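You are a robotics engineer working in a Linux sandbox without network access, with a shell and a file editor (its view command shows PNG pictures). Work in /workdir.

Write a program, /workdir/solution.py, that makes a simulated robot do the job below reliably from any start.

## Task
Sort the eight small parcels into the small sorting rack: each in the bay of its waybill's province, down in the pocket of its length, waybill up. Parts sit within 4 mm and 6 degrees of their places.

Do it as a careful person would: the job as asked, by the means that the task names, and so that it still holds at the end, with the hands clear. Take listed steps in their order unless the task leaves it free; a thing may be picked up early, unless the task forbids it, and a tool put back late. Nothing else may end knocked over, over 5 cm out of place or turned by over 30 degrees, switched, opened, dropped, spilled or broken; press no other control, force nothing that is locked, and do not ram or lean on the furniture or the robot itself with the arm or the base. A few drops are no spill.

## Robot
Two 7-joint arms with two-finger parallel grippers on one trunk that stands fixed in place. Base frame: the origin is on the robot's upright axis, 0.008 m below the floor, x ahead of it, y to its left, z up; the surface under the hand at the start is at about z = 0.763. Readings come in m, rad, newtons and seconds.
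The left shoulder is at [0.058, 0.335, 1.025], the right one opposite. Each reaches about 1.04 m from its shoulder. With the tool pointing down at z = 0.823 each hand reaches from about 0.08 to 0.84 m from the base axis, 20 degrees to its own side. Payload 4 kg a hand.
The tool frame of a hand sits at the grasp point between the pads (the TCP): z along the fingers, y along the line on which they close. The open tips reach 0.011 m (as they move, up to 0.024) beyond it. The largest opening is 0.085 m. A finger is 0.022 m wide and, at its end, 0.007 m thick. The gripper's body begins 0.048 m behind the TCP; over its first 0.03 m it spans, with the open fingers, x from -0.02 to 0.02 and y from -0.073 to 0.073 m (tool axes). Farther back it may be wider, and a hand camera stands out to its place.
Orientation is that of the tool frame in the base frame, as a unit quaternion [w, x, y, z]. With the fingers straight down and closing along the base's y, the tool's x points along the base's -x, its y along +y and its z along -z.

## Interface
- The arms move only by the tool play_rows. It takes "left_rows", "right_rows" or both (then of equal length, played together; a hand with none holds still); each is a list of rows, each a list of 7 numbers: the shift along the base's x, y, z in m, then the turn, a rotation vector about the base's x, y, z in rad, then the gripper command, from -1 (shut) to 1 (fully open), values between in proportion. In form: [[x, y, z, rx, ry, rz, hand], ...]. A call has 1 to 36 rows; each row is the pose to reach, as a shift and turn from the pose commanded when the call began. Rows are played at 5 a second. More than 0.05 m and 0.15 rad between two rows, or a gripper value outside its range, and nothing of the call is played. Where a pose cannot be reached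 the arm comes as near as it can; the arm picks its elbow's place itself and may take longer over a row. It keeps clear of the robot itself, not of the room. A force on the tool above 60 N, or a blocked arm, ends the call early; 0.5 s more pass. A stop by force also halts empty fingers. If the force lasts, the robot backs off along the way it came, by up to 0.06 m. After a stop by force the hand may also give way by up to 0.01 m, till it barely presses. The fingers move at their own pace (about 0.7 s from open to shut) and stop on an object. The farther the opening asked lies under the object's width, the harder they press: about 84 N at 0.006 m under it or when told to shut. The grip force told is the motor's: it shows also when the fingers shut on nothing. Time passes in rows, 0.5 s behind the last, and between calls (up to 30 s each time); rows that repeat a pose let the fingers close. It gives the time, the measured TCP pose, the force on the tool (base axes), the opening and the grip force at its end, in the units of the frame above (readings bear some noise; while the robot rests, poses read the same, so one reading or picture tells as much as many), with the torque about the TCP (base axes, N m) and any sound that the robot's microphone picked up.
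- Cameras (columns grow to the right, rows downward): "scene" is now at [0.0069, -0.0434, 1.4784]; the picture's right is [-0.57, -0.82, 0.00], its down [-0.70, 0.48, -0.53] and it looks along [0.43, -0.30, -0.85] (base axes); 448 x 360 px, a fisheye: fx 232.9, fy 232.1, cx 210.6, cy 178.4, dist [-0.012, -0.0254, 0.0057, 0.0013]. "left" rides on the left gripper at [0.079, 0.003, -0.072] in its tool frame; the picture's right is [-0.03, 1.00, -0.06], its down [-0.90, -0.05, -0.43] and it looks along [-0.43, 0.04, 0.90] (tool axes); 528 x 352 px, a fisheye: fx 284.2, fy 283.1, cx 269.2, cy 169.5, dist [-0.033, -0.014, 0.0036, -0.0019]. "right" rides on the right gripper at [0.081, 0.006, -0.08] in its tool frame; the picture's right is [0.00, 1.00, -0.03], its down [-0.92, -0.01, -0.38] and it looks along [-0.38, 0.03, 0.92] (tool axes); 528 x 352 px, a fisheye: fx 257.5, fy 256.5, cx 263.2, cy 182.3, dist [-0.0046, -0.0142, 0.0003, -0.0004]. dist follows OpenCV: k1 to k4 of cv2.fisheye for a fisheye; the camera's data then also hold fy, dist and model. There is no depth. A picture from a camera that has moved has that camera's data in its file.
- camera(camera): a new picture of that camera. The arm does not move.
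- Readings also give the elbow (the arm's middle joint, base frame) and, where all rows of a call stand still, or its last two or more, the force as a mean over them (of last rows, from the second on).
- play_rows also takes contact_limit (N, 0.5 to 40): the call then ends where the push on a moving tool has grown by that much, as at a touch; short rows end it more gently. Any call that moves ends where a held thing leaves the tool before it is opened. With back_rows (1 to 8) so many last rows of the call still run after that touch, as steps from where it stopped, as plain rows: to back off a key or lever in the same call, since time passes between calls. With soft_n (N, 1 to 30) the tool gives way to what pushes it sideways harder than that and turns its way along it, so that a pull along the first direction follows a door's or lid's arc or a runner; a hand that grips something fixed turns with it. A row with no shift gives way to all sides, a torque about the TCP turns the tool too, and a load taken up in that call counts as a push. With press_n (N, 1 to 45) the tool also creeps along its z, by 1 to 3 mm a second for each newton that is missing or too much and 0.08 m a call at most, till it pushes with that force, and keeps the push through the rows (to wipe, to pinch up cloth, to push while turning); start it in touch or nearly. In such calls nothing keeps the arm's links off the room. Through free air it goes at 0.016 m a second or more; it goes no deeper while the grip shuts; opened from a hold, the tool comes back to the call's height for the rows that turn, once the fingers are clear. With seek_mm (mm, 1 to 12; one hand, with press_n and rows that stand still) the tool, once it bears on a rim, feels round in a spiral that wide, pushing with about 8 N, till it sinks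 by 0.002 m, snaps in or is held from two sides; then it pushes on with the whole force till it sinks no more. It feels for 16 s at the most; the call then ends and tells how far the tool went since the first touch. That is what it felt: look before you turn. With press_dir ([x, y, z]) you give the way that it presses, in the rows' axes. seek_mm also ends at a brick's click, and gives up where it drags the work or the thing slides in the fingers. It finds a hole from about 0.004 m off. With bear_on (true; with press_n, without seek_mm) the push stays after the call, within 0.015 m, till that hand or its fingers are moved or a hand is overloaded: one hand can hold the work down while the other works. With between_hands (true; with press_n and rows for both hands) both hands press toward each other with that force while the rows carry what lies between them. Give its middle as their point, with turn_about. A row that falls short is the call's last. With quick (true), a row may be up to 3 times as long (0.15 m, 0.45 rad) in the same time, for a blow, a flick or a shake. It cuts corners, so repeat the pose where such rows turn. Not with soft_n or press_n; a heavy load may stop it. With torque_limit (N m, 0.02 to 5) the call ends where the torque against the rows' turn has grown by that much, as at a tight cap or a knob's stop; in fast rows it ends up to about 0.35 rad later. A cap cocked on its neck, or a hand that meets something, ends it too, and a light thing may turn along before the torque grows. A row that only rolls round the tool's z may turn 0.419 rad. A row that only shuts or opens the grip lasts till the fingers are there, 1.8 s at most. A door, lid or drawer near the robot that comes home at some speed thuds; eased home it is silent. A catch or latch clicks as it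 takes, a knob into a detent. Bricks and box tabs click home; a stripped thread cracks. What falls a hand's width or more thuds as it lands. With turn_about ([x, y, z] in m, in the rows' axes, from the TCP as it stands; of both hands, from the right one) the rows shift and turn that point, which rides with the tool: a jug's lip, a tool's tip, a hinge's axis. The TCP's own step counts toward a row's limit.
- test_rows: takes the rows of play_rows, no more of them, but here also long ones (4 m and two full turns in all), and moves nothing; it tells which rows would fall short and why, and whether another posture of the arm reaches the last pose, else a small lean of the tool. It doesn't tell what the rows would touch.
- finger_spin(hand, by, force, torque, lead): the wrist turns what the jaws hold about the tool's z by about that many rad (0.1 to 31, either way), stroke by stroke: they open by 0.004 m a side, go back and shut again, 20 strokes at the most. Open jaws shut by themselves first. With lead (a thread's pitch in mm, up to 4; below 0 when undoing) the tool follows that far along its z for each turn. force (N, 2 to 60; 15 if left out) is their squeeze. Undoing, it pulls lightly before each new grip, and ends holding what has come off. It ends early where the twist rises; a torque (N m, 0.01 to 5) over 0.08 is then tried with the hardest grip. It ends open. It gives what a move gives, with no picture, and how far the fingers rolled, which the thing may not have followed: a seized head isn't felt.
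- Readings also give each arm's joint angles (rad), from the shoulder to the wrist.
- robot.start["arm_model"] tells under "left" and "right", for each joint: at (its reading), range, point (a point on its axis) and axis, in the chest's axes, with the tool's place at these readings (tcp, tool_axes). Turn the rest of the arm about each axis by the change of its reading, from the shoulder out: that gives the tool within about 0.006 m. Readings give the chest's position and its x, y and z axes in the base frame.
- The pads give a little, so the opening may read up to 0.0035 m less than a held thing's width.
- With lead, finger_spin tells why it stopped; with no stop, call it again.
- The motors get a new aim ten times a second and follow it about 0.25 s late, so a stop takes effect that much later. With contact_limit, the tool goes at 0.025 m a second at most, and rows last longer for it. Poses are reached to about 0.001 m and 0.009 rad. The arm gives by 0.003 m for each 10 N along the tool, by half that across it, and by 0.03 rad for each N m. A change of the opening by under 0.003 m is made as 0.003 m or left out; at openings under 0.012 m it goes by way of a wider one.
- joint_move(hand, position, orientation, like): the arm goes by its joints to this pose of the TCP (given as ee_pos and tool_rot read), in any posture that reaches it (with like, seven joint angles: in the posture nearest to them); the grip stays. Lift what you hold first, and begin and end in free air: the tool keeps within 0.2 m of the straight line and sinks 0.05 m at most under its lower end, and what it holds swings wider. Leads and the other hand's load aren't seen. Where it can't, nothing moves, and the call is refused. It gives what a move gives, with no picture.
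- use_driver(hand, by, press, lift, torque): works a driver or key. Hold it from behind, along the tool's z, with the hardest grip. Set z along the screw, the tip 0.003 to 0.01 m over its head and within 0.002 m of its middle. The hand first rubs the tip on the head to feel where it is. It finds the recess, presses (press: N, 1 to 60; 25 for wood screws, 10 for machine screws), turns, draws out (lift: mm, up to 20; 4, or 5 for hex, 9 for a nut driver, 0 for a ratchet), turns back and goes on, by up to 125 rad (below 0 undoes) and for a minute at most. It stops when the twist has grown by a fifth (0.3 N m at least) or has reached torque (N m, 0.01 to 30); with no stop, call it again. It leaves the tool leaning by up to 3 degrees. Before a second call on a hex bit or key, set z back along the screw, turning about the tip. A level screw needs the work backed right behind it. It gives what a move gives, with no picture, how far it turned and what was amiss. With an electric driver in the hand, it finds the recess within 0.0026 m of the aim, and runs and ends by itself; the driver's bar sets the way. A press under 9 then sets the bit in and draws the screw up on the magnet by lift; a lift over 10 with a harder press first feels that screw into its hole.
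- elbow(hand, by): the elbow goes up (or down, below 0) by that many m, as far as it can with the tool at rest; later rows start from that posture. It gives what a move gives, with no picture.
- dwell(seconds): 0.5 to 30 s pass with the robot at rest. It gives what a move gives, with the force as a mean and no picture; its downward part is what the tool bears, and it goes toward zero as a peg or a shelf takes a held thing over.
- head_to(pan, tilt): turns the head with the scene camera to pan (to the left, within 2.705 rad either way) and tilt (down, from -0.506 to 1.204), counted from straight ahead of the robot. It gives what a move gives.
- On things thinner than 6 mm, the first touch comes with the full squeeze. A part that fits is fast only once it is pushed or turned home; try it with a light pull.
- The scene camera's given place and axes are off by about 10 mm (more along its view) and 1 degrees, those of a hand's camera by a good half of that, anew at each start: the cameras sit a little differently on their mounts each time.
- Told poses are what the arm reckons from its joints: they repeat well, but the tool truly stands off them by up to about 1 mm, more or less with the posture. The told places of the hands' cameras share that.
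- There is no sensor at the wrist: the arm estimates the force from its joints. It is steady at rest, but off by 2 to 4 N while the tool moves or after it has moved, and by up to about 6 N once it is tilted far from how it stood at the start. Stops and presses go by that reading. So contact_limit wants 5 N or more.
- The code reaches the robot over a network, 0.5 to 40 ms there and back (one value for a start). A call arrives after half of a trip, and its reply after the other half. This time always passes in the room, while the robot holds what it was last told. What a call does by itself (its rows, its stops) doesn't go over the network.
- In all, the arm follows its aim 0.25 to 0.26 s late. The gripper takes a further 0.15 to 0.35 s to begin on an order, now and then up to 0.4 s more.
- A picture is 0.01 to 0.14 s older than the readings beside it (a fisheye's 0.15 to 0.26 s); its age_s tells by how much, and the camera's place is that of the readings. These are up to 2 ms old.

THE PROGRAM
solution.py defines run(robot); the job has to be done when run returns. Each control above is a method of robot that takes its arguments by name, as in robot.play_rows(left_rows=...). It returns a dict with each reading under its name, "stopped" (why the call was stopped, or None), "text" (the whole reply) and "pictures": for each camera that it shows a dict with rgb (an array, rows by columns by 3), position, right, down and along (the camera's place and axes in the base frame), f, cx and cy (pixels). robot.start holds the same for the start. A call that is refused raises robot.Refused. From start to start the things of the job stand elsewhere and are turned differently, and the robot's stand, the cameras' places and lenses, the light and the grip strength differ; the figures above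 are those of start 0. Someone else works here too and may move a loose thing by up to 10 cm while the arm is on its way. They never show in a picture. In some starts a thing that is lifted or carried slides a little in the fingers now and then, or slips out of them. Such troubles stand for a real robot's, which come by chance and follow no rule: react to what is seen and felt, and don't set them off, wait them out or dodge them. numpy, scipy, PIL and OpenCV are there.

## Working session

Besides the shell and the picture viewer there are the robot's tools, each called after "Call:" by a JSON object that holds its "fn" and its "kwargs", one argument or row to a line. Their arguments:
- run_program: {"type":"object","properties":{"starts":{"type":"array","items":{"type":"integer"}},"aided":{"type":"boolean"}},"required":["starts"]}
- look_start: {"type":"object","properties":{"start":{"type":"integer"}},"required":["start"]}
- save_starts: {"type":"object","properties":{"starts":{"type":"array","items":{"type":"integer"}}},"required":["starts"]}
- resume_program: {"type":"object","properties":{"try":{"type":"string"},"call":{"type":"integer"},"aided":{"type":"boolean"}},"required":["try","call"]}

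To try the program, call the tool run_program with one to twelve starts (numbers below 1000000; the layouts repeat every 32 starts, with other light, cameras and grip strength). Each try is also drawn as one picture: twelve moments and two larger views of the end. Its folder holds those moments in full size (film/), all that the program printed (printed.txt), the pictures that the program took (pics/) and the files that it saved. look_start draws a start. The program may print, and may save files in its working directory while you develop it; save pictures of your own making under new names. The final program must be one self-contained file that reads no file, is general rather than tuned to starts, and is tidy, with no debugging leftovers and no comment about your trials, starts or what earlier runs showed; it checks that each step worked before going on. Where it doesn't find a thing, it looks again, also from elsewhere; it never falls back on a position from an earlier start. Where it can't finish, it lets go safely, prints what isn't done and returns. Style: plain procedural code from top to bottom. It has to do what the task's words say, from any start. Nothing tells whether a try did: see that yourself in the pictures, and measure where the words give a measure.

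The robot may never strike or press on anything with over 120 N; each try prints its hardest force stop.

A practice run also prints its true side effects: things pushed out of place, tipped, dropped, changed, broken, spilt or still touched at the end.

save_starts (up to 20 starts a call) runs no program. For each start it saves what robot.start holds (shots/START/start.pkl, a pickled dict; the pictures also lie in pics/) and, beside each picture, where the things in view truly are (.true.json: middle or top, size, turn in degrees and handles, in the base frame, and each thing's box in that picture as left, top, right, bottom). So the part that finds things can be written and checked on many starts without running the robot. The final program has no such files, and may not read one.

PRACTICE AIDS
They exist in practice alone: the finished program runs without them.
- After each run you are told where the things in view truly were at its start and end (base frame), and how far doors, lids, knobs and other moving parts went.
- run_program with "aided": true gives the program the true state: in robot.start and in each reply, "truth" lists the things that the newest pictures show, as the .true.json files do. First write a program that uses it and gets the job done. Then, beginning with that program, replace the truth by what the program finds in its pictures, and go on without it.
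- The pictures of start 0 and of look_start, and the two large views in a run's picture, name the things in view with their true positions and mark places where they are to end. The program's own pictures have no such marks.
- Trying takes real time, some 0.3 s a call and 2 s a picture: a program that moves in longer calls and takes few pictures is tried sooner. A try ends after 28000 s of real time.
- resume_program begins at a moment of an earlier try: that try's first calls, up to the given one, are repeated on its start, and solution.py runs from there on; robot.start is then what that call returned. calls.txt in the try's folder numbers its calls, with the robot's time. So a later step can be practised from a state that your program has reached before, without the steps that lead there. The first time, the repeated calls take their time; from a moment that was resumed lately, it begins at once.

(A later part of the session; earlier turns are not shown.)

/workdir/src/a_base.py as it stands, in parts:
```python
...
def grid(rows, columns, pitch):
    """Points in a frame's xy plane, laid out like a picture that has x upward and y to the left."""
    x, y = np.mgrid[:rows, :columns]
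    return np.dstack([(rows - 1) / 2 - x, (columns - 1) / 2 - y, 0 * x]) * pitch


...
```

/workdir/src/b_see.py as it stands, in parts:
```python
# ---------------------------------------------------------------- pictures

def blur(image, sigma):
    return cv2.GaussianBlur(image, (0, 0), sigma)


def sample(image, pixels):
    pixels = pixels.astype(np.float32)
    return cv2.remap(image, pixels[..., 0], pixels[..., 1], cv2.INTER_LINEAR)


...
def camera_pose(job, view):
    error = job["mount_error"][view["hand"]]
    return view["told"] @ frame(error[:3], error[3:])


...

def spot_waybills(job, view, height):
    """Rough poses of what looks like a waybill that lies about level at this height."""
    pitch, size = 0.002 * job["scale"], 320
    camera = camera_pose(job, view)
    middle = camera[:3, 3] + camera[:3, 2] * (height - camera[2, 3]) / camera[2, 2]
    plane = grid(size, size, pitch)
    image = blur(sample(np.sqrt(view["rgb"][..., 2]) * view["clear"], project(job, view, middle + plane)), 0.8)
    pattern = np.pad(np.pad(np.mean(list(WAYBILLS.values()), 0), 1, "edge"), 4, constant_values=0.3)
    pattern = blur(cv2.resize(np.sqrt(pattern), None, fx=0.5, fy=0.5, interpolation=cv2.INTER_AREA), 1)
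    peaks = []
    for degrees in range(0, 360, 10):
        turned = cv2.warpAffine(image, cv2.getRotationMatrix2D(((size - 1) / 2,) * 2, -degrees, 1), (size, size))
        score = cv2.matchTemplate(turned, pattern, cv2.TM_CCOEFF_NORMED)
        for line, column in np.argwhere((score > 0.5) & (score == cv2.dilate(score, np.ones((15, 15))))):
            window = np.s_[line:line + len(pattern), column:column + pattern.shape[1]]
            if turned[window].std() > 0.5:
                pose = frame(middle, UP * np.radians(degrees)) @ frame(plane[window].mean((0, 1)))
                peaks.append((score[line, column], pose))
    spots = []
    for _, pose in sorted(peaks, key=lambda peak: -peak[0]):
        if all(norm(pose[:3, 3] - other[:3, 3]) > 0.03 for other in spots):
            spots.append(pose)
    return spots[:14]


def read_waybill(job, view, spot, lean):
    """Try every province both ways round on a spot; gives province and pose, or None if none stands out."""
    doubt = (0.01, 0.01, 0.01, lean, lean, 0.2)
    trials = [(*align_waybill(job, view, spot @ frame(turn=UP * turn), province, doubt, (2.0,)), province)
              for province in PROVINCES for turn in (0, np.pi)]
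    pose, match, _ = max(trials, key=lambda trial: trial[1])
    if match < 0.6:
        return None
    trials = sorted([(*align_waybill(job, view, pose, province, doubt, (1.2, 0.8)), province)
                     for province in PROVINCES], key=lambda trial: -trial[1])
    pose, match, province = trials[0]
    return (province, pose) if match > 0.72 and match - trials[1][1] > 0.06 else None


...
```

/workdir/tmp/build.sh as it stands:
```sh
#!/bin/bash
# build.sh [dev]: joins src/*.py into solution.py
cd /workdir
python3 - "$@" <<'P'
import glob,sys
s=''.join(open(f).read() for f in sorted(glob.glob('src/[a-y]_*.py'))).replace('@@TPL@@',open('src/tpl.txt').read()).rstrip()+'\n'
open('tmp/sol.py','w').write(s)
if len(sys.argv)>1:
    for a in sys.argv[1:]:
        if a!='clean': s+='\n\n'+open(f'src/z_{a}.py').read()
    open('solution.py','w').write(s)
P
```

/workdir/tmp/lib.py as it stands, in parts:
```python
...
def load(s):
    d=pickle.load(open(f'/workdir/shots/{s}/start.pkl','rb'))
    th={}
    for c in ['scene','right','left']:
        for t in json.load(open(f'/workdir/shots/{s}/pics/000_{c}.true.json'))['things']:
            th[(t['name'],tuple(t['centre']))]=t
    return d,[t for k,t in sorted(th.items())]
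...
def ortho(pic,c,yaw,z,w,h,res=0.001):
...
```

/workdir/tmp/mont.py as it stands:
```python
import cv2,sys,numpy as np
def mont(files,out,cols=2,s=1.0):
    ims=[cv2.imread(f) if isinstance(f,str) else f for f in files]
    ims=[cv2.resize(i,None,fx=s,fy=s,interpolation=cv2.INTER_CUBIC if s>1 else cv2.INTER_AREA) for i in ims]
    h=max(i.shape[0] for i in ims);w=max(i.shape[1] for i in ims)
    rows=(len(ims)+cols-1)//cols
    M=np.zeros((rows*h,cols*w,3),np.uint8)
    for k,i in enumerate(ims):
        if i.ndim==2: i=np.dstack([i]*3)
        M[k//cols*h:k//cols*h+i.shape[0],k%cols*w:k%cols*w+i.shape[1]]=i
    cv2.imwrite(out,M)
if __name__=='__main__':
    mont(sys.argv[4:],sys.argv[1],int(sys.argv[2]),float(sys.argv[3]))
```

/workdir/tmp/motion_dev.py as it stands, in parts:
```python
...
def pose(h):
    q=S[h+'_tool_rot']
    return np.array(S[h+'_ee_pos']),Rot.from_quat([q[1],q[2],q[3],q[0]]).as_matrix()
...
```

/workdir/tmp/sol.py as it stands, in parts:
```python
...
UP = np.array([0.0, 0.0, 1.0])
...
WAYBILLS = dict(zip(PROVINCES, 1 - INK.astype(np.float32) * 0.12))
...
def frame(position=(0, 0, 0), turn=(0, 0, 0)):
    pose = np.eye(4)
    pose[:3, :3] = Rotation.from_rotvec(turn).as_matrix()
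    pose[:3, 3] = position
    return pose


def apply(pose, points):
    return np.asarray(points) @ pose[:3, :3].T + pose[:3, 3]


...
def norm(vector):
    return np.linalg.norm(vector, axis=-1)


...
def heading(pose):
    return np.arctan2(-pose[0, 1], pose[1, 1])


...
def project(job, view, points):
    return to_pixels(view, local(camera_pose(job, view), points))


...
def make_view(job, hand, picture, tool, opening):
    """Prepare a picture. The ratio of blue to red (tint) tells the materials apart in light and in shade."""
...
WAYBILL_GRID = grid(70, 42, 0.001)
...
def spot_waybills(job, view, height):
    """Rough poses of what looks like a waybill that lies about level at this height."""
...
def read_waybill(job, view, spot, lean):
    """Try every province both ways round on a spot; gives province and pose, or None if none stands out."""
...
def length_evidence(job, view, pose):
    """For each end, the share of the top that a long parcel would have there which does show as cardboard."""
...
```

```bash
cd /workdir/tmp; cat > t2.py <<'E'
import pickle,time,sys
from sol import *
np.set_printoptions(suppress=True,linewidth=200,precision=2)
ID={('short',42):'JIANGSU',('short',44):'ZHEJIANG',('short',46):'HENAN',('short',48):'SHANDONG',('long',36):'SHANDONG',('long',38):'JIANGSU',('long',40):'ZHEJIANG',('long',42):'HENAN'}
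E={'tray':[],'parcel':[],'over':[]};LE={}
for s in (0,4,7,11,20,26):
    L=pickle.load(open(f'../runs/005_start{s}/log.pkl','rb'));th=L.pop()
    job=pickle.load(open(f'job{s}.pkl','rb'))
    mv=lambda p:make_view(job,p['hand'],p,frame(p['tool'][0],Rotation.from_matrix(p['tool'][1]).as_rotvec()),p['grip'])
    t0=time.time();o=[]
    for p in L:
        if p['tag'] not in E: continue
        v=mv(p);S=spot_waybills(job,v,job['rack'][2,3]+0.046*job['scale']);n=0
        if p['tag']=='parcel': S=[min(S,key=lambda q:norm(q[:2,3]-p['tool'][0][:2]))]
        for sp in S:
            r=read_waybill(job,v,sp,0.005)
            if not r: continue
            n+=1;prov,pose=r
            t=min([t for t in p['truth']+th if 'small parcel' in t['name']],key=lambda t:norm(pose[:2,3]-t['centre'][:2]))
            key=(t['name'].split()[0],int(round(t['size'][2]/job['scale']*500))*2)
            e=np.r_[(pose[:3,3]-[*t['centre'][:2],t['foot_top_z'][1]])*1e3,(np.degrees(heading(pose))-t['yaw']-90+180)%360-180]
            le=length_evidence(job,v,pose)
            if ID[key]!=prov or abs(e).max()>5 or len(le)<2 or (min(le)>0.6)!=(key[0]=='long'): print('  !',s,p['tag'],key,prov,e,np.array(le))
            E[p['tag']].append(e);LE.setdefault((p['tag'],key[0]),[]).append(min(le+[1]))
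        if p['tag']!='parcel' or n==0: o.append((p['tag'],len(S),n))
    print(s,o,round(time.time()-t0,1))
for k,e in E.items(): print(k,len(e),np.mean(e,0),np.std(e,0))
for k,e in LE.items(): print(k,np.sort(e)[:5] if k[1]=='long' else np.sort(e)[-5:])
E
python3 t2.py
```

```text
  ! 0 over ('short', 42) JIANGSU [-3.42 -1.99  8.26 -0.58] [0. 0.]
  ! 0 over ('long', 40) ZHEJIANG [-0.52 -1.29  6.3  -0.12] [1.   0.96]
  ! 0 over ('long', 42) HENAN [-3.01 -4.14  8.21 -0.43] [0.98 1.  ]
  ! 0 over ('short', 44) ZHEJIANG [ 0.1  -4.16  8.91 -0.66] [0. 0.]
  ! 0 tray ('short', 42) JIANGSU [-2.    0.86  5.25 -0.59] [0. 0.]
  ! 0 tray ('long', 42) HENAN [-1.88 -0.71  6.32 -0.14] [0.97 1.  ]
  ! 0 over ('long', 42) HENAN [-3.69 -4.12  7.65 -0.62] [0.96 1.  ]
  ! 0 over ('short', 42) JIANGSU [-3.67 -1.9   6.89 -0.54] [0. 0.]
  ! 0 over ('short', 44) ZHEJIANG [-0.79 -4.27  9.   -0.37] [0.   0.01]
  ! 0 over ('long', 40) ZHEJIANG [-0.94 -1.26  5.09 -0.23] [1.   0.97]
0 [('over', 14, 4), ('tray', 14, 4), ('tray', 14, 4), ('over', 14, 4), ('tray', 14, 4), ('tray', 14, 4)] 14.9
  ! 4 over ('long', 36) SHANDONG [  2.8   -6.6  -11.58   0.26] [1. 1.]
  ! 4 over ('short', 44) ZHEJIANG [ 1.    3.39 -5.03  0.57] [0. 0.]
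  ! 4 over ('short', 48) SHANDONG [-1.26 -4.83 -8.51  0.08] [0. 0.]
  ! 4 over ('long', 38) JIANGSU [ 4.07  5.61 -8.79 -0.57] [0.99 1.  ]
  ! 4 tray ('long', 38) JIANGSU [ 2.75 -1.35 -6.37 -0.71] [1.   0.91]
  ! 4 over ('long', 38) JIANGSU [ 3.38  4.74 -7.53 -0.42] [1.   0.96]
4 [('over', 14, 4), ('tray', 14, 4), ('tray', 14, 4), ('over', 14, 3), ('tray', 14, 4), ('tray', 14, 4)] 14.6
  ! 7 over ('long', 42) HENAN [-0.04  5.8  -5.83 -0.64] [1. 1.]
  ! 7 over ('long', 42) HENAN [-0.06  6.57 -9.69 -1.01] [1. 1.]
  ! 7 over ('long', 40) ZHEJIANG [  6.81  14.57 -21.68  -0.58] [1.   0.97]
  ! 7 tray ('short', 46) HENAN [ 1.35  1.58 -5.1  -0.81] [0.15 0.  ]
  ! 7 tray ('short', 46) HENAN [ 1.35  0.57 -3.07 -0.81] [0.52]
7 [('over', 14, 2), ('tray', 14, 4), ('tray', 14, 3), ('over', 14, 3), ('tray', 14, 3), ('tray', 14, 2)] 13.7
  ! 11 over ('long', 36) SHANDONG [-4.53  4.43 11.67 -1.3 ] [1. 1.]
  ! 11 tray ('short', 46) HENAN [-0.7  -0.26  3.89 -0.61] [0.]
  ! 11 over ('long', 36) SHANDONG [-2.45  3.69  7.39 -1.17] [1. 1.]
  ! 11 over ('short', 42) JIANGSU [-1.48 -4.36 -7.22  0.3 ] [0. 0.]
  ! 11 tray ('short', 42) JIANGSU [-0.22 -1.11  7.32  0.17] [0.06 0.  ]
11 [('over', 14, 2), ('tray', 14, 4), ('tray', 14, 4), ('over', 14, 2), ('tray', 14, 4), ('tray', 14, 4)] 14.0
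  ! 20 over ('short', 44) ZHEJIANG [-0.22  6.5   9.59 -0.45] [0.02 0.23]
20 [('over', 14, 2), ('tray', 14, 4), ('tray', 14, 4), ('over', 14, 3), ('tray', 14, 4), ('tray', 14, 3)] 14.2
  ! 26 over ('long', 40) ZHEJIANG [ 0.96  3.75  5.45 -0.28] [1. 1.]
  ! 26 over ('short', 48) SHANDONG [-0.05  5.22 10.73 -0.76] [0. 0.]
  ! 26 over ('short', 42) JIANGSU [  5.14  -7.82 -10.17   0.52] [0. 0.]
  ! 26 tray ('long', 40) ZHEJIANG [2.73 1.01 7.67 0.  ] [1. 1.]
  ! 26 tray ('long', 40) ZHEJIANG [ 2.29  1.74  5.2  -0.24] [1. 1.]
26 [('over', 14, 3), ('tray', 14, 4), ('tray', 14, 4), ('over', 14, 4), ('tray', 14, 4), ('tray', 14, 4)] 14.5
tray 91 [-0.12  0.09  1.5  -0.23] [1.02 0.83 2.68 0.38]
parcel 48 [ 0.02 -0.11  1.85 -0.02] [0.56 0.65 0.94 0.35]
over 36 [ 0.24  0.56  0.25 -0.27] [2.48 4.47 7.64 0.48]
('over', 'short') [0.   0.   0.   0.01 0.02]
('over', 'long') [0.69 0.96 0.96 0.96 0.97]
('tray', 'short') [0.05 0.05 0.07 0.07 0.52]
('tray', 'long') [0.62 0.72 0.77 0.79 0.81]
('parcel', 'long') [0.74 0.76 0.78 0.81 0.82]
('parcel', 'short') [0. 0. 0. 0. 0.]
```

```bash
cd /workdir/tmp; cat > t3.py <<'E'
import pickle,time,sys
from sol import *
from mont import mont
ims=[]
for s,ii in ((7,(11,18,23)),(20,(23,))):
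    L=pickle.load(open(f'../runs/005_start{s}/log.pkl','rb'));th=L.pop()
    job=pickle.load(open(f'job{s}.pkl','rb'))
    mv=lambda p:make_view(job,p['hand'],p,frame(p['tool'][0],Rotation.from_matrix(p['tool'][1]).as_rotvec()),p['grip'])
    for i in ii:
        p=L[i];v=mv(p);S=spot_waybills(job,v,job['rack'][2,3]+0.046*job['scale'])
        im=p['rgb'][...,::-1].copy();im[v['clear']<.5,0]=120
        for n,sp in enumerate(S):
            q=project(job,v,apply(sp,WAYBILL_GRID[[0,0,-1,-1],[0,-1,-1,0]])).astype(np.int32)
            cv2.polylines(im,[q],True,(0,255,0) if read_waybill(job,v,sp,.005) else (0,0,255));cv2.putText(im,str(n),tuple(q[0]),0,.4,(0,255,255))
        ims.append(im)
mont(ims,'a.png',2,1.2)
E
python3 t3.py
```

```text
(no output)
```

View /workdir/tmp/a.png

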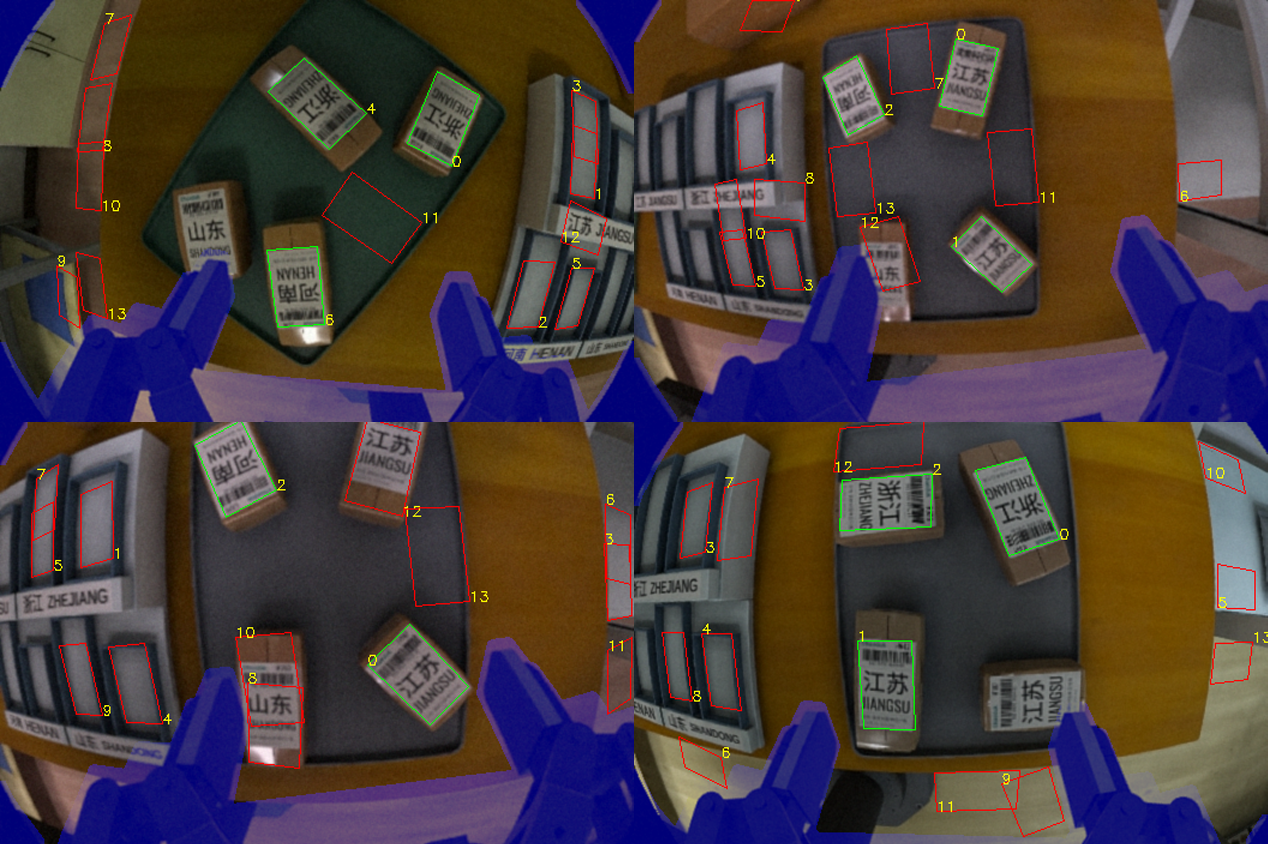

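```bash
cd /workdir/tmp; python3 - <<'E'
s=open('../src/b_see.py').read()
a=s.index("def spot_waybills");b=s.index("def read_waybill")
s=s[:a]+'''def paper_and_ink(image):
    """From a picture at 1 mm a pixel, where it is light and where it has fine dark strokes, at 2 mm a pixel."""
    paper = cv2.morphologyEx(image, cv2.MORPH_CLOSE, cv2.getStructuringElement(cv2.MORPH_ELLIPSE, (13, 13)))
    return [blur(cv2.resize(layer, None, fx=0.5, fy=0.5, interpolation=cv2.INTER_AREA), 0.9)
            for layer in (np.sqrt(paper), (paper - image) / np.sqrt(paper + 10))]


def spot_waybills(job, view, height):
    """Rough poses of what looks like a waybill that lies about level at this height."""
    size = 320
    camera = camera_pose(job, view)
    middle = camera[:3, 3] + camera[:3, 2] * (height - camera[2, 3]) / camera[2, 2]
    pixels = project(job, view, middle + grid(2 * size, 2 * size, 0.001 * job["scale"]))
    layers = paper_and_ink(sample(view["rgb"][..., 2], pixels))
    waybill = np.pad(np.mean(list(WAYBILLS.values()), 0), 1, "edge")
    patterns = paper_and_ink(100 * np.pad(waybill, 4, constant_values=0.3))
    plane = grid(size, size, 0.002 * job["scale"])
    peaks = []
    for degrees in range(0, 360, 10):
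        turn = cv2.getRotationMatrix2D(((size - 1) / 2,) * 2, -degrees, 1)
        turned = [cv2.warpAffine(layer, turn, (size, size)) for layer in layers]
        paper, ink = [cv2.matchTemplate(*pair, cv2.TM_CCOEFF_NORMED) for pair in zip(turned, patterns)]
        score = 0.35 * paper + 0.65 * ink
        for line, column in np.argwhere((score > 0.5) & (score == cv2.dilate(score, np.ones((15, 15))))):
            window = np.s_[line:line + len(patterns[0]), column:column + patterns[0].shape[1]]
            if turned[1][window].std() > 0.2:
                pose = frame(middle, UP * np.radians(degrees)) @ frame(plane[window].mean((0, 1)))
                peaks.append((score[line, column], pose))
    spots = []
    for _, pose in sorted(peaks, key=lambda peak: -peak[0]):
        if all(norm(pose[:3, 3] - other[:3, 3]) > 0.03 for other in spots):
            spots.append(pose)
    return spots[:14]


'''+s[b:]
open('../src/b_see.py','w').write(s)
E
./build.sh; python3 t2.py | grep -v '!' | head -7; python3 - <<'E'
from lib import *
from mont import mont
for s in (0,4,7,11,20,26):
    L=pickle.load(open(f'../runs/005_start{s}/log.pkl','rb'));th=L.pop()
    print(s,{(t['name'],tuple(t['centre']),tuple(t['size'])) for p in L for t in p['truth'] if 'small' not in t['name'] and 'tray' not in t['name'] and 'size' in t})
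ims=[]
for s in (1,4,7,9,12,13,21,25,28,16,3,10):
    d,th=load(s);r=[t for t in th if 'rack' in t['name']][0]
    im=ortho(d['pictures']['scene'],[0.8,0],0,r['foot_top_z'][0],1.5,0.8,0.003)[...,::-1].copy();cv2.putText(im,str(s),(3,15),0,0.5,(0,255,255));ims.append(im)
mont(ims,'a.png',3,1)
E
```

```text
0 {('parcel', (1.013, -0.103, 0.816), (0.152, 0.224, 0.106)), ('parcel', (1.024, -0.435, 0.819), (0.131, 0.193, 0.113))}
4 {('parcel', (0.908, -0.399, 0.805), (0.134, 0.197, 0.116)), ('parcel', (0.96, -0.041, 0.801), (0.155, 0.229, 0.108))}
7 {('parcel', (0.941, -0.181, 0.817), (0.153, 0.226, 0.107)), ('parcel', (0.955, -0.427, 0.821), (0.132, 0.195, 0.114))}
11 {('parcel', (0.923, -0.266, 0.814), (0.129, 0.19, 0.111)), ('parcel', (0.889, 0.041, 0.811), (0.149, 0.22, 0.104))}
20 {('parcel', (0.94, -0.246, 0.811), (0.134, 0.197, 0.116)), ('parcel', (1.01, -0.021, 0.807), (0.155, 0.229, 0.108))}
26 {('parcel', (0.988, 0.163, 0.81), (0.154, 0.228, 0.108)), ('parcel', (1.034, -0.243, 0.814), (0.133, 0.196, 0.115))}Traceback (most recent call last):
  File "/workdir/tmp/t2.py", line 14, in <module>
    if p['tag']=='parcel': S=[min(S,key=lambda q:norm(q[:2,3]-p['tool'][0][:2]))]
                              ~~~^^^^^^^^^^^^^^^^^^^^^^^^^^^^^^^^^^^^^^^^^^^^^^^
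ValueError: min() iterable argument is empty
```

View /workdir/tmp/a.png

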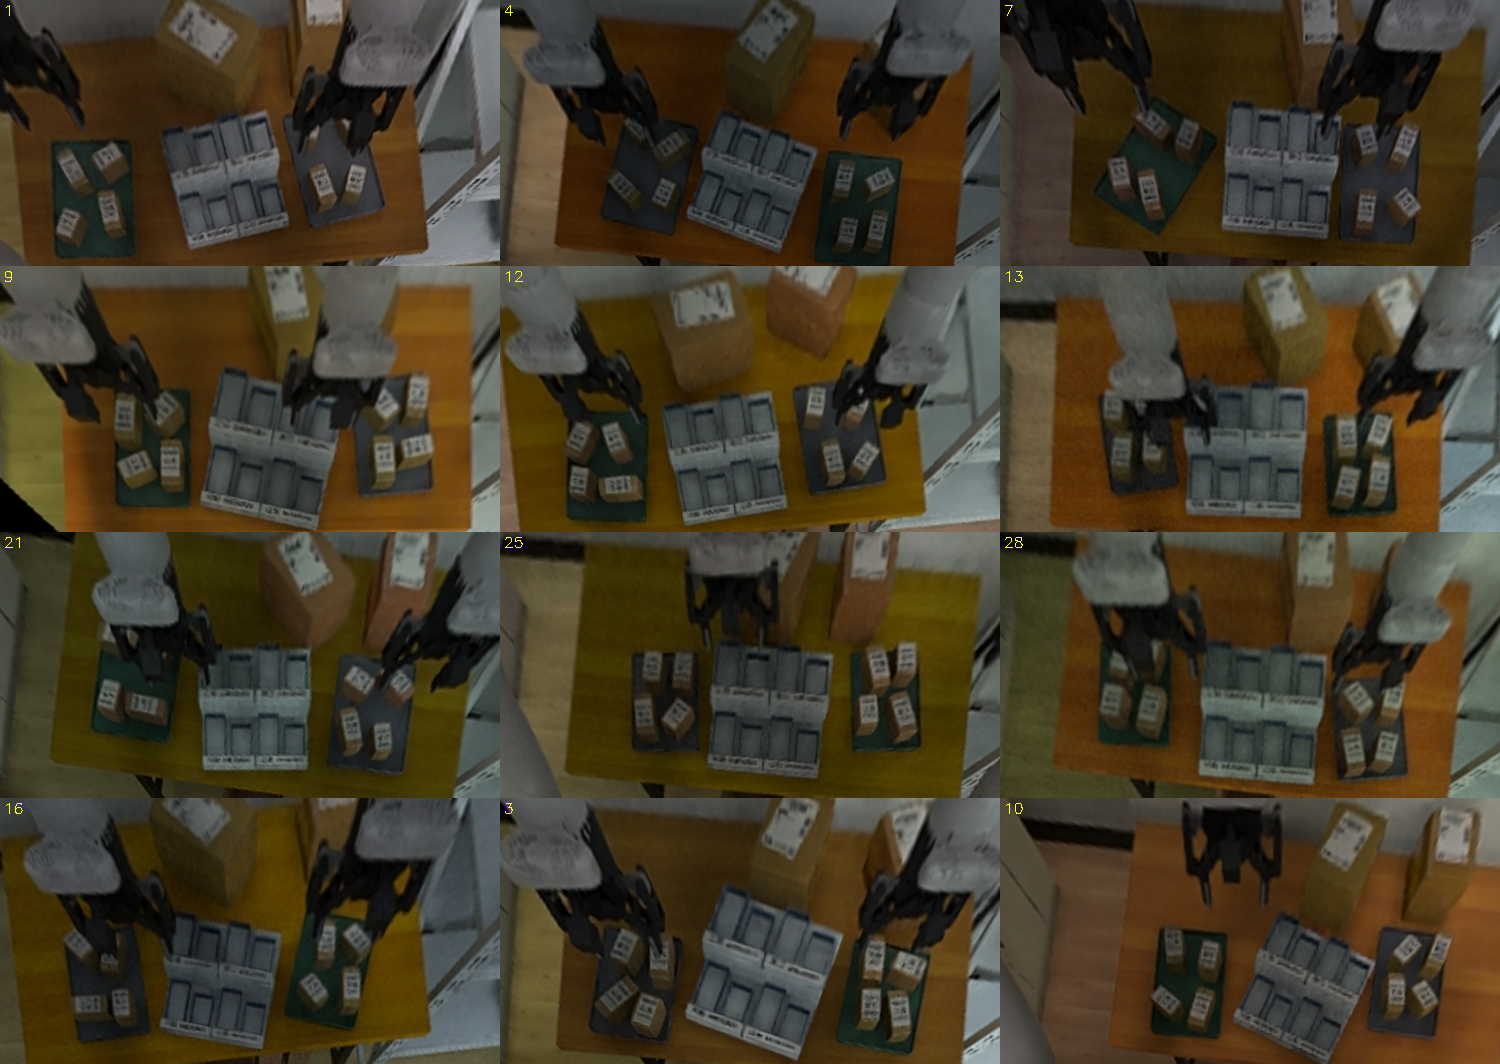

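```bash
cd /workdir/tmp; python3 - <<'E'
s=open('../src/b_see.py').read()
a=s.index("def paper_and_ink");b=s.index("def read_waybill")
s=s[:a]+'''def paper_and_ink(rgb):
    """From a picture at 1 mm a pixel: where it is white and where it has fine dark strokes, at 2 mm a pixel."""
    paper = cv2.morphologyEx(rgb, cv2.MORPH_CLOSE, cv2.getStructuringElement(cv2.MORPH_ELLIPSE, (13, 13)))
    layers = np.sqrt(paper[..., 2]), ((paper - rgb) / np.sqrt(paper + 10))[..., 0]
    return [blur(cv2.resize(layer, None, fx=0.5, fy=0.5, interpolation=cv2.INTER_AREA), 0.8) for layer in layers]


def spot_waybills(job, view, height):
    """Rough poses of what looks like a waybill that lies about level at this height."""
    size = 320
    camera = camera_pose(job, view)
    middle = camera[:3, 3] + camera[:3, 2] * (height - camera[2, 3]) / camera[2, 2]
    pixels = project(job, view, middle + grid(2 * size, 2 * size, 0.001 * job["scale"]))
    layers = paper_and_ink(sample(view["rgb"], pixels))
    waybill = np.pad(100 * np.mean(list(WAYBILLS.values()), 0), 1, "edge")
    paper, ink = paper_and_ink(np.dstack([np.pad(waybill, 5, constant_values=card) for card in (80, 60, 30)]))
    plane = grid(size, size, 0.002 * job["scale"])
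    peaks = []
    for degrees in range(0, 360, 8):
        turn = cv2.getRotationMatrix2D(((size - 1) / 2,) * 2, -degrees, 1)
        white, strokes = [cv2.warpAffine(layer, turn, (size, size)) for layer in layers]
        score = (0.3 * cv2.matchTemplate(white, paper, cv2.TM_CCOEFF_NORMED)
                 + 0.7 * cv2.matchTemplate(strokes[2:-2, 2:-2], ink[2:-2, 2:-2], cv2.TM_CCOEFF_NORMED))
        for line, column in np.argwhere((score > 0.5) & (score == cv2.dilate(score, np.ones((15, 15))))):
            window = np.s_[line:line + paper.shape[0], column:column + paper.shape[1]]
            if strokes[window].std() > 0.3:
                pose = frame(middle, UP * np.radians(degrees)) @ frame(plane[window].mean((0, 1)))
                peaks.append((score[line, column], pose))
    spots = []
    for _, pose in sorted(peaks, key=lambda peak: -peak[0]):
        if all(norm(pose[:3, 3] - other[:3, 3]) > 0.02 for other in spots):
            spots.append(pose)
    return spots[:14]


'''+s[b:]
open('../src/b_see.py','w').write(s)
E
./build.sh; python3 t2.py | grep -v '! [0-9]* over' | grep -v '\[1. 1.\]'
```

```text
  ! 0 tray ('long', 42) HENAN [-1.83 -0.71  6.19 -0.05] [0.97 1.  ]
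  ! 0 tray ('short', 42) JIANGSU [-1.96  0.84  5.15 -0.61] [0. 0.]
0 [('over', 5, 4), ('tray', 5, 4), ('tray', 6, 4), ('over', 7, 4), ('tray', 6, 4), ('tray', 5, 4)] 12.0
  ! 4 tray ('long', 38) JIANGSU [ 3.13 -1.61 -7.31 -0.62] [1.   0.92]
4 [('over', 5, 4), ('tray', 6, 4), ('tray', 5, 4), ('over', 7, 3), ('tray', 7, 4), ('tray', 6, 4)] 12.2
  ! 7 tray ('short', 48) SHANDONG [ 0.67 -0.56  1.66 -0.39] [0.]
  ! 7 tray ('short', 46) HENAN [ 1.53  1.87 -5.91 -0.78] [0.16 0.  ]
  ! 7 tray ('short', 46) HENAN [ 1.3   0.54 -2.96 -0.81] [0.51]
7 [('over', 6, 2), ('tray', 4, 4), ('tray', 5, 4), ('over', 7, 2), ('tray', 7, 4), ('tray', 4, 3)] 11.6
  ! 11 tray ('long', 40) ZHEJIANG [-2.51 -1.65  5.35 -0.22] [0.99 1.  ]
  ! 11 tray ('long', 40) ZHEJIANG [-2.52 -1.49  5.06 -0.12] [0.95 1.  ]
  ! 11 tray ('short', 46) HENAN [-0.69 -0.26  3.9  -0.61] [0.]
  ! 11 tray ('short', 42) JIANGSU [-0.3  -1.34  8.09  0.4 ] [0.05 0.  ]
11 [('over', 6, 3), ('tray', 4, 4), ('tray', 4, 4), ('over', 5, 3), ('tray', 5, 4), ('tray', 5, 4)] 10.3
20 [('over', 4, 2), ('tray', 5, 4), ('tray', 5, 4), ('over', 6, 3), ('tray', 6, 4), ('tray', 6, 4)] 11.0
26 [('over', 5, 3), ('tray', 5, 4), ('tray', 6, 4), ('over', 6, 3), ('tray', 4, 4), ('tray', 4, 4)] 10.8
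tray 95 [-0.14  0.07  1.57 -0.22] [1.02 0.82 2.63 0.38]
parcel 48 [ 0.03 -0.11  1.88 -0.05] [0.55 0.66 0.95 0.37]
over 36 [ 0.13  0.2   0.83 -0.26] [2.06 3.61 6.55 0.46]
('over', 'long') [0.71 0.95 0.96 0.97 0.97]
('over', 'short') [0.   0.02 0.02 0.3  0.46]
('tray', 'long') [0.62 0.72 0.75 0.78 0.8 ]
('tray', 'short') [0.05 0.05 0.07 0.08 0.51]
('parcel', 'long') [0.75 0.76 0.78 0.81 0.81]
('parcel', 'short') [0. 0. 0. 0. 0.]
```

```bash
cd /workdir && ls -la . src tmp && cat tmp/build.sh && cat src/a_base.py | cut -c1-200
```

```text
.:
total 36
drwxr-xr-x  8 agent agent 4096 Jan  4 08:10 .
drwxr-xr-x 22 root  root  4096 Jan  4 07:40 ..
drwxr-xr-x  2 agent agent 4096 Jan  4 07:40 pics
drwxr-xr-x 10 agent agent 4096 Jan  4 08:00 runs
drwxr-xr-x 34 agent agent 4096 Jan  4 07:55 shots
-rw-r--r--  1 agent agent 3338 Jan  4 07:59 solution.py
drwxr-xr-x  2 agent agent 4096 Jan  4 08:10 src
drwxr-xr-x  3 agent agent 4096 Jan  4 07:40 start0
drwxr-xr-x  2 agent agent 4096 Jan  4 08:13 tmp

src:
total 40
drwxr-xr-x 2 agent agent  4096 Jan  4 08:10 .
drwxr-xr-x 8 agent agent  4096 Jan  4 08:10 ..
-rw-r--r-- 1 agent agent  7261 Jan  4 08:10 a_base.py
-rw-r--r-- 1 agent agent 16512 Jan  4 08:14 b_see.py
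-rw-r--r-- 1 agent agent  2195 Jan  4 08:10 tpl.txt

tmp:
total 34664
drwxr-xr-x 2 agent agent     4096 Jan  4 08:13 .
drwxr-xr-x 8 agent agent     4096 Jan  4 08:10 ..
-rw-r--r-- 1 agent agent  2109122 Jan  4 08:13 a.png
-rwxr-xr-x 1 agent agent      422 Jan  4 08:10 build.sh
-rw-r--r-- 1 agent agent     1241 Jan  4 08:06 g2.py
-rw-r--r-- 1 agent agent     6765 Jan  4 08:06 geo.py
-rw-r--r-- 1 agent agent      540 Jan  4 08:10 job0.pkl
-rw-r--r-- 1 agent agent      540 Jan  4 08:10 job11.pkl
-rw-r--r-- 1 agent agent      540 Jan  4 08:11 job20.pkl
-rw-r--r-- 1 agent agent      540 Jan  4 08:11 job26.pkl
-rw-r--r-- 1 agent agent      540 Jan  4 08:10 job4.pkl
-rw-r--r-- 1 agent agent      540 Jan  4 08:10 job7.pkl
-rw-r--r-- 1 agent agent 26881643 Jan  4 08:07 labels.pkl
-rw-r--r-- 1 agent agent     1203 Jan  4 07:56 lib.py
-rw-r--r-- 1 agent agent     1611 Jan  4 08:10 mktpl.py
-rw-r--r-- 1 agent agent      643 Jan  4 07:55 mont.py
-rw-r--r-- 1 agent agent     1557 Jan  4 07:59 motion_dev.py
-rw-r--r-- 1 agent agent    25959 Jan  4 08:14 sol.py
-rw-r--r-- 1 agent agent     1324 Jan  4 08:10 t1.py
-rw-r--r-- 1 agent agent     1829 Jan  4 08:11 t2.py
-rw-r--r-- 1 agent agent      832 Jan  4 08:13 t3.py
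-rw-r--r-- 1 agent agent  6390587 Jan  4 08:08 tpl.pkl
-rw-r--r-- 1 agent agent     3535 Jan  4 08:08 tpl.py
#!/bin/bash
# build.sh [dev]: joins src/*.py into solution.py
cd /workdir
python3 - "$@" <<'P'
import glob,sys
s=''.join(open(f).read() for f in sorted(glob.glob('src/[a-y]_*.py'))).replace('@@TPL@@',open('src/tpl.txt').read()).rstrip()+'\n'
open('tmp/sol.py','w').write(s)
if len(sys.argv)>1:
    for a in sys.argv[1:]:
        if a!='clean': s+='\n\n'+open(f'src/z_{a}.py').read()
    open('solution.py','w').write(s)
P
"""Sort eight small parcels into the sorting rack by province and length.

The hand cameras find the rack and are calibrated on it. Each waybill is then read and located by matching its
print, and each parcel is gripped across its width, measured again in the fingers and lowered into its pocket.

Poses are 4 x 4 matrices in the base frame. The rack's frame lies on the table under its middle, with x toward its
back. A parcel's frame lies in the middle of its waybill, with x along its length and z out of the waybill. Sizes
of rack and parcels are design sizes, to be multiplied by the scale that is measured on the rack.
"""
import base64
import itertools
import zlib

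import cv2
import numpy as np
from scipy.optimize import linear_sum_assignment
from scipy.spatial.transform import Rotation

PARCEL_WIDTH = 0.052
PARCEL_LENGTH = {"long": 0.115, "short": 0.085}
PARCEL_HEIGHTS = {"long": (0.036, 0.042), "short": (0.042, 0.048)}
TRAY_FLOOR = 0.004

RACK_HALF_WIDTH = 0.160
ROW_DEPTH = 0.155
ROWS = ((-ROW_DEPTH, 0.016), (0.0, 0.060))  # front edge and floor height of each step
BAYS = [(front, middle, floor) for front, floor in ROWS for middle in (0.0802, -0.0802)]
POCKET_SIDE = {"long": 0.039, "short": -0.039}
POCKET_FRONT = 0.0306
POCKET_PLAY = 0.0023
WALL = 0.0023
RIM = 0.0137
PLATE_SPAN = (0.001, 0.0272)
PLATE_HALF_WIDTH = 0.0773
PLATE_TOP = 0.0132
TABLE, BODY, BLUE, PLATE, OTHER = range(5)

HANDS = {"left": 1, "right": -1}
FULL_OPENING = 0.085
UP = np.array([0.0, 0.0, 1.0])

# The waybills' print: one 70 x 42 picture for each province, 1 mm a pixel, ink from 0 to 7.
PROVINCES = ("JIANGSU", "ZHEJIANG", "HENAN", "SHANDONG")
WAYBILL_PRINT = """
@@TPL@@
"""
INK = np.frombuffer(zlib.decompress(base64.b64decode(WAYBILL_PRINT)), np.uint8).reshape(4, 70, 42)
WAYBILLS = dict(zip(PROVINCES, 1 - INK.astype(np.float32) * 0.12))
KINDS = list(itertools.product(PROVINCES, PARCEL_LENGTH))


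# ---------------------------------------------------------------- geometry

def frame(position=(0, 0, 0), turn=(0, 0, 0)):
    pose = np.eye(4)
    pose[:3, :3] = Rotation.from_rotvec(turn).as_matrix()
    pose[:3, 3] = position
    return pose


def apply(pose, points):
    return np.asarray(points) @ pose[:3, :3].T + pose[:3, 3]


def local(pose, points):
    return (np.asarray(points) - pose[:3, 3]) @ pose[:3, :3]


def moved(pose, shift=(0, 0, 0), turn=(0, 0, 0)):
    """The pose shifted and turned about its own origin, both in base axes."""
    result = frame(pose[:3, 3] + shift, turn)
    result[:3, :3] = result[:3, :3] @ pose[:3, :3]
    return result


def at_height(pose, height):
    return moved(pose, UP * (height - pose[2, 3]))


def offset(start, end):
    """The shift and the turn that lead from one pose to another, in base axes."""
    return end[:3, 3] - start[:3, 3], Rotation.from_matrix(end[:3, :3] @ start[:3, :3].T).as_rotvec()


def norm(vector):
    return np.linalg.norm(vector, axis=-1)


def unit(vector):
    return vector / np.maximum(norm(vector), 1e-12)[..., None]


def heading(pose):
    return np.arctan2(-pose[0, 1], pose[1, 1])


def grid(rows, columns, pitch):
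    """Points in a frame's xy plane, laid out like a picture that has x upward and y to the left."""
    x, y = np.mgrid[:rows, :columns]
    return np.dstack([(rows - 1) / 2 - x, (columns - 1) / 2 - y, 0 * x]) * pitch


def box_points(low, high, counts=(2, 2, 2)):
    return np.array(list(itertools.product(*map(np.linspace, low, high, counts))))


def box_distance(box, points):
    """How far points lie outside a box (pose, low corner, high corner); below zero inside it."""
    pose, low, high = box
    excess = abs(local(pose, points) - (low + high) / 2) - (high - low) / 2
    return norm(np.maximum(excess, 0)) + np.minimum(excess.max(-1), 0)


def pocket_middle(bay, length):
    front, middle, floor = BAYS[bay]
    return np.array([front + POCKET_FRONT + POCKET_PLAY + PARCEL_LENGTH[length] / 2,
                     middle + POCKET_SIDE[length], floor])


def rack_parts():
    """The rack as boxes: low corners, high corners and materials."""
    parts = [(front, -RACK_HALF_WIDTH, 0, front + ROW_DEPTH, RACK_HALF_WIDTH, floor, BODY) for front, floor in ROWS]
    for bay, (front, middle, floor) in enumerate(BAYS):
        parts.append((front + PLATE_SPAN[0], middle - PLATE_HALF_WIDTH, floor,
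                      front + PLATE_SPAN[1], middle + PLATE_HALF_WIDTH, floor + PLATE_TOP, PLATE))
        for length, size in PARCEL_LENGTH.items():
            x, y, _ = pocket_middle(bay, length)
            a, b, top = size / 2 + POCKET_PLAY, PARCEL_WIDTH / 2 + POCKET_PLAY, floor + RIM
            parts += [(x - a - WALL, y - b - WALL, floor, x + a + WALL, y - b, top, BLUE),
                      (x - a - WALL, y + b, floor, x + a + WALL, y + b + WALL, top, BLUE),
                      (x - a - WALL, y - b, floor, x - a, y + b, top, BLUE),
                      (x + a, y - b, floor, x + a + WALL, y + b, top, BLUE)]
    parts = np.array(parts)
    return parts[:, :3], parts[:, 3:6], parts[:, 6].astype(int)


def rack_edge_points(lows, highs):
    """Points along the level edges of the rack's boxes, and the edges' directions."""
    points, directions = [], []
    for low, high in zip(lows, highs):
        for axis in np.eye(3)[:2]:
            count = int((high - low) @ axis / 0.007)
            if count > 1:
                edge = box_points(low + 0.005 * axis, high - 0.005 * axis, np.where(axis, count, 2))
                points.append(edge)
                directions.append(np.tile(axis, (len(edge), 1)))
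    return np.vstack(points), np.vstack(directions)


RACK_LOWS, RACK_HIGHS, RACK_MATERIALS = rack_parts()
EDGE_POINTS, EDGE_DIRECTIONS = rack_edge_points(RACK_LOWS[2:], RACK_HIGHS[2:])


def parcel_size(job, kind):
    height = job["heights"].get(kind, np.mean(PARCEL_HEIGHTS[kind[1]]))
    return job["scale"] * np.array([PARCEL_LENGTH[kind[1]], PARCEL_WIDTH, height])


def parcel_box(job, kind, pose):
    size = parcel_size(job, kind)
    return pose, size * [-0.5, -0.5, -1], size * [0.5, 0.5, 0]


def parcel_points(job, kind, pose, counts=(2, 2, 2)):
    _, low, high = parcel_box(job, kind, pose)
    return apply(pose, box_points(low, high, counts))


def pocket_pose(job, pocket):
    """The middle of the floor of the pocket that is meant for this kind of parcel."""
    return job["rack"] @ frame(job["scale"] * pocket_middle(job["bays"][pocket[0]], pocket[1]))


def tip_reach(opening):
    """How far the fingertips reach beyond the TCP; they swing on links as they open."""
    return np.sqrt(0.057 ** 2 - (opening / 2 - 0.0063) ** 2) - 0.033


def hand_parts(opening):
    """The hand as boxes in the tool frame: pads, their backs, knuckles and links, then the palm."""
    y, tip = opening / 2, tip_reach(opening)
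    parts = []
    for side in (1, -1):
        parts += [((-0.011, side * y, tip - 0.038), (0.011, side * (y + 0.0075), tip)),
                  ((-0.008, side * y, tip - 0.038), (0.008, side * (y + 0.012), tip - 0.011)),
                  ((-0.019, side * y, tip - 0.060), (0.019, side * (y + 0.014), tip - 0.039)),
                  ((-0.014, side * y, -0.080), (0.014, side * (y + 0.031), tip - 0.045))]
    return parts + [((-0.02, -0.045, -0.08), (0.02, 0.045, -0.048))]
```

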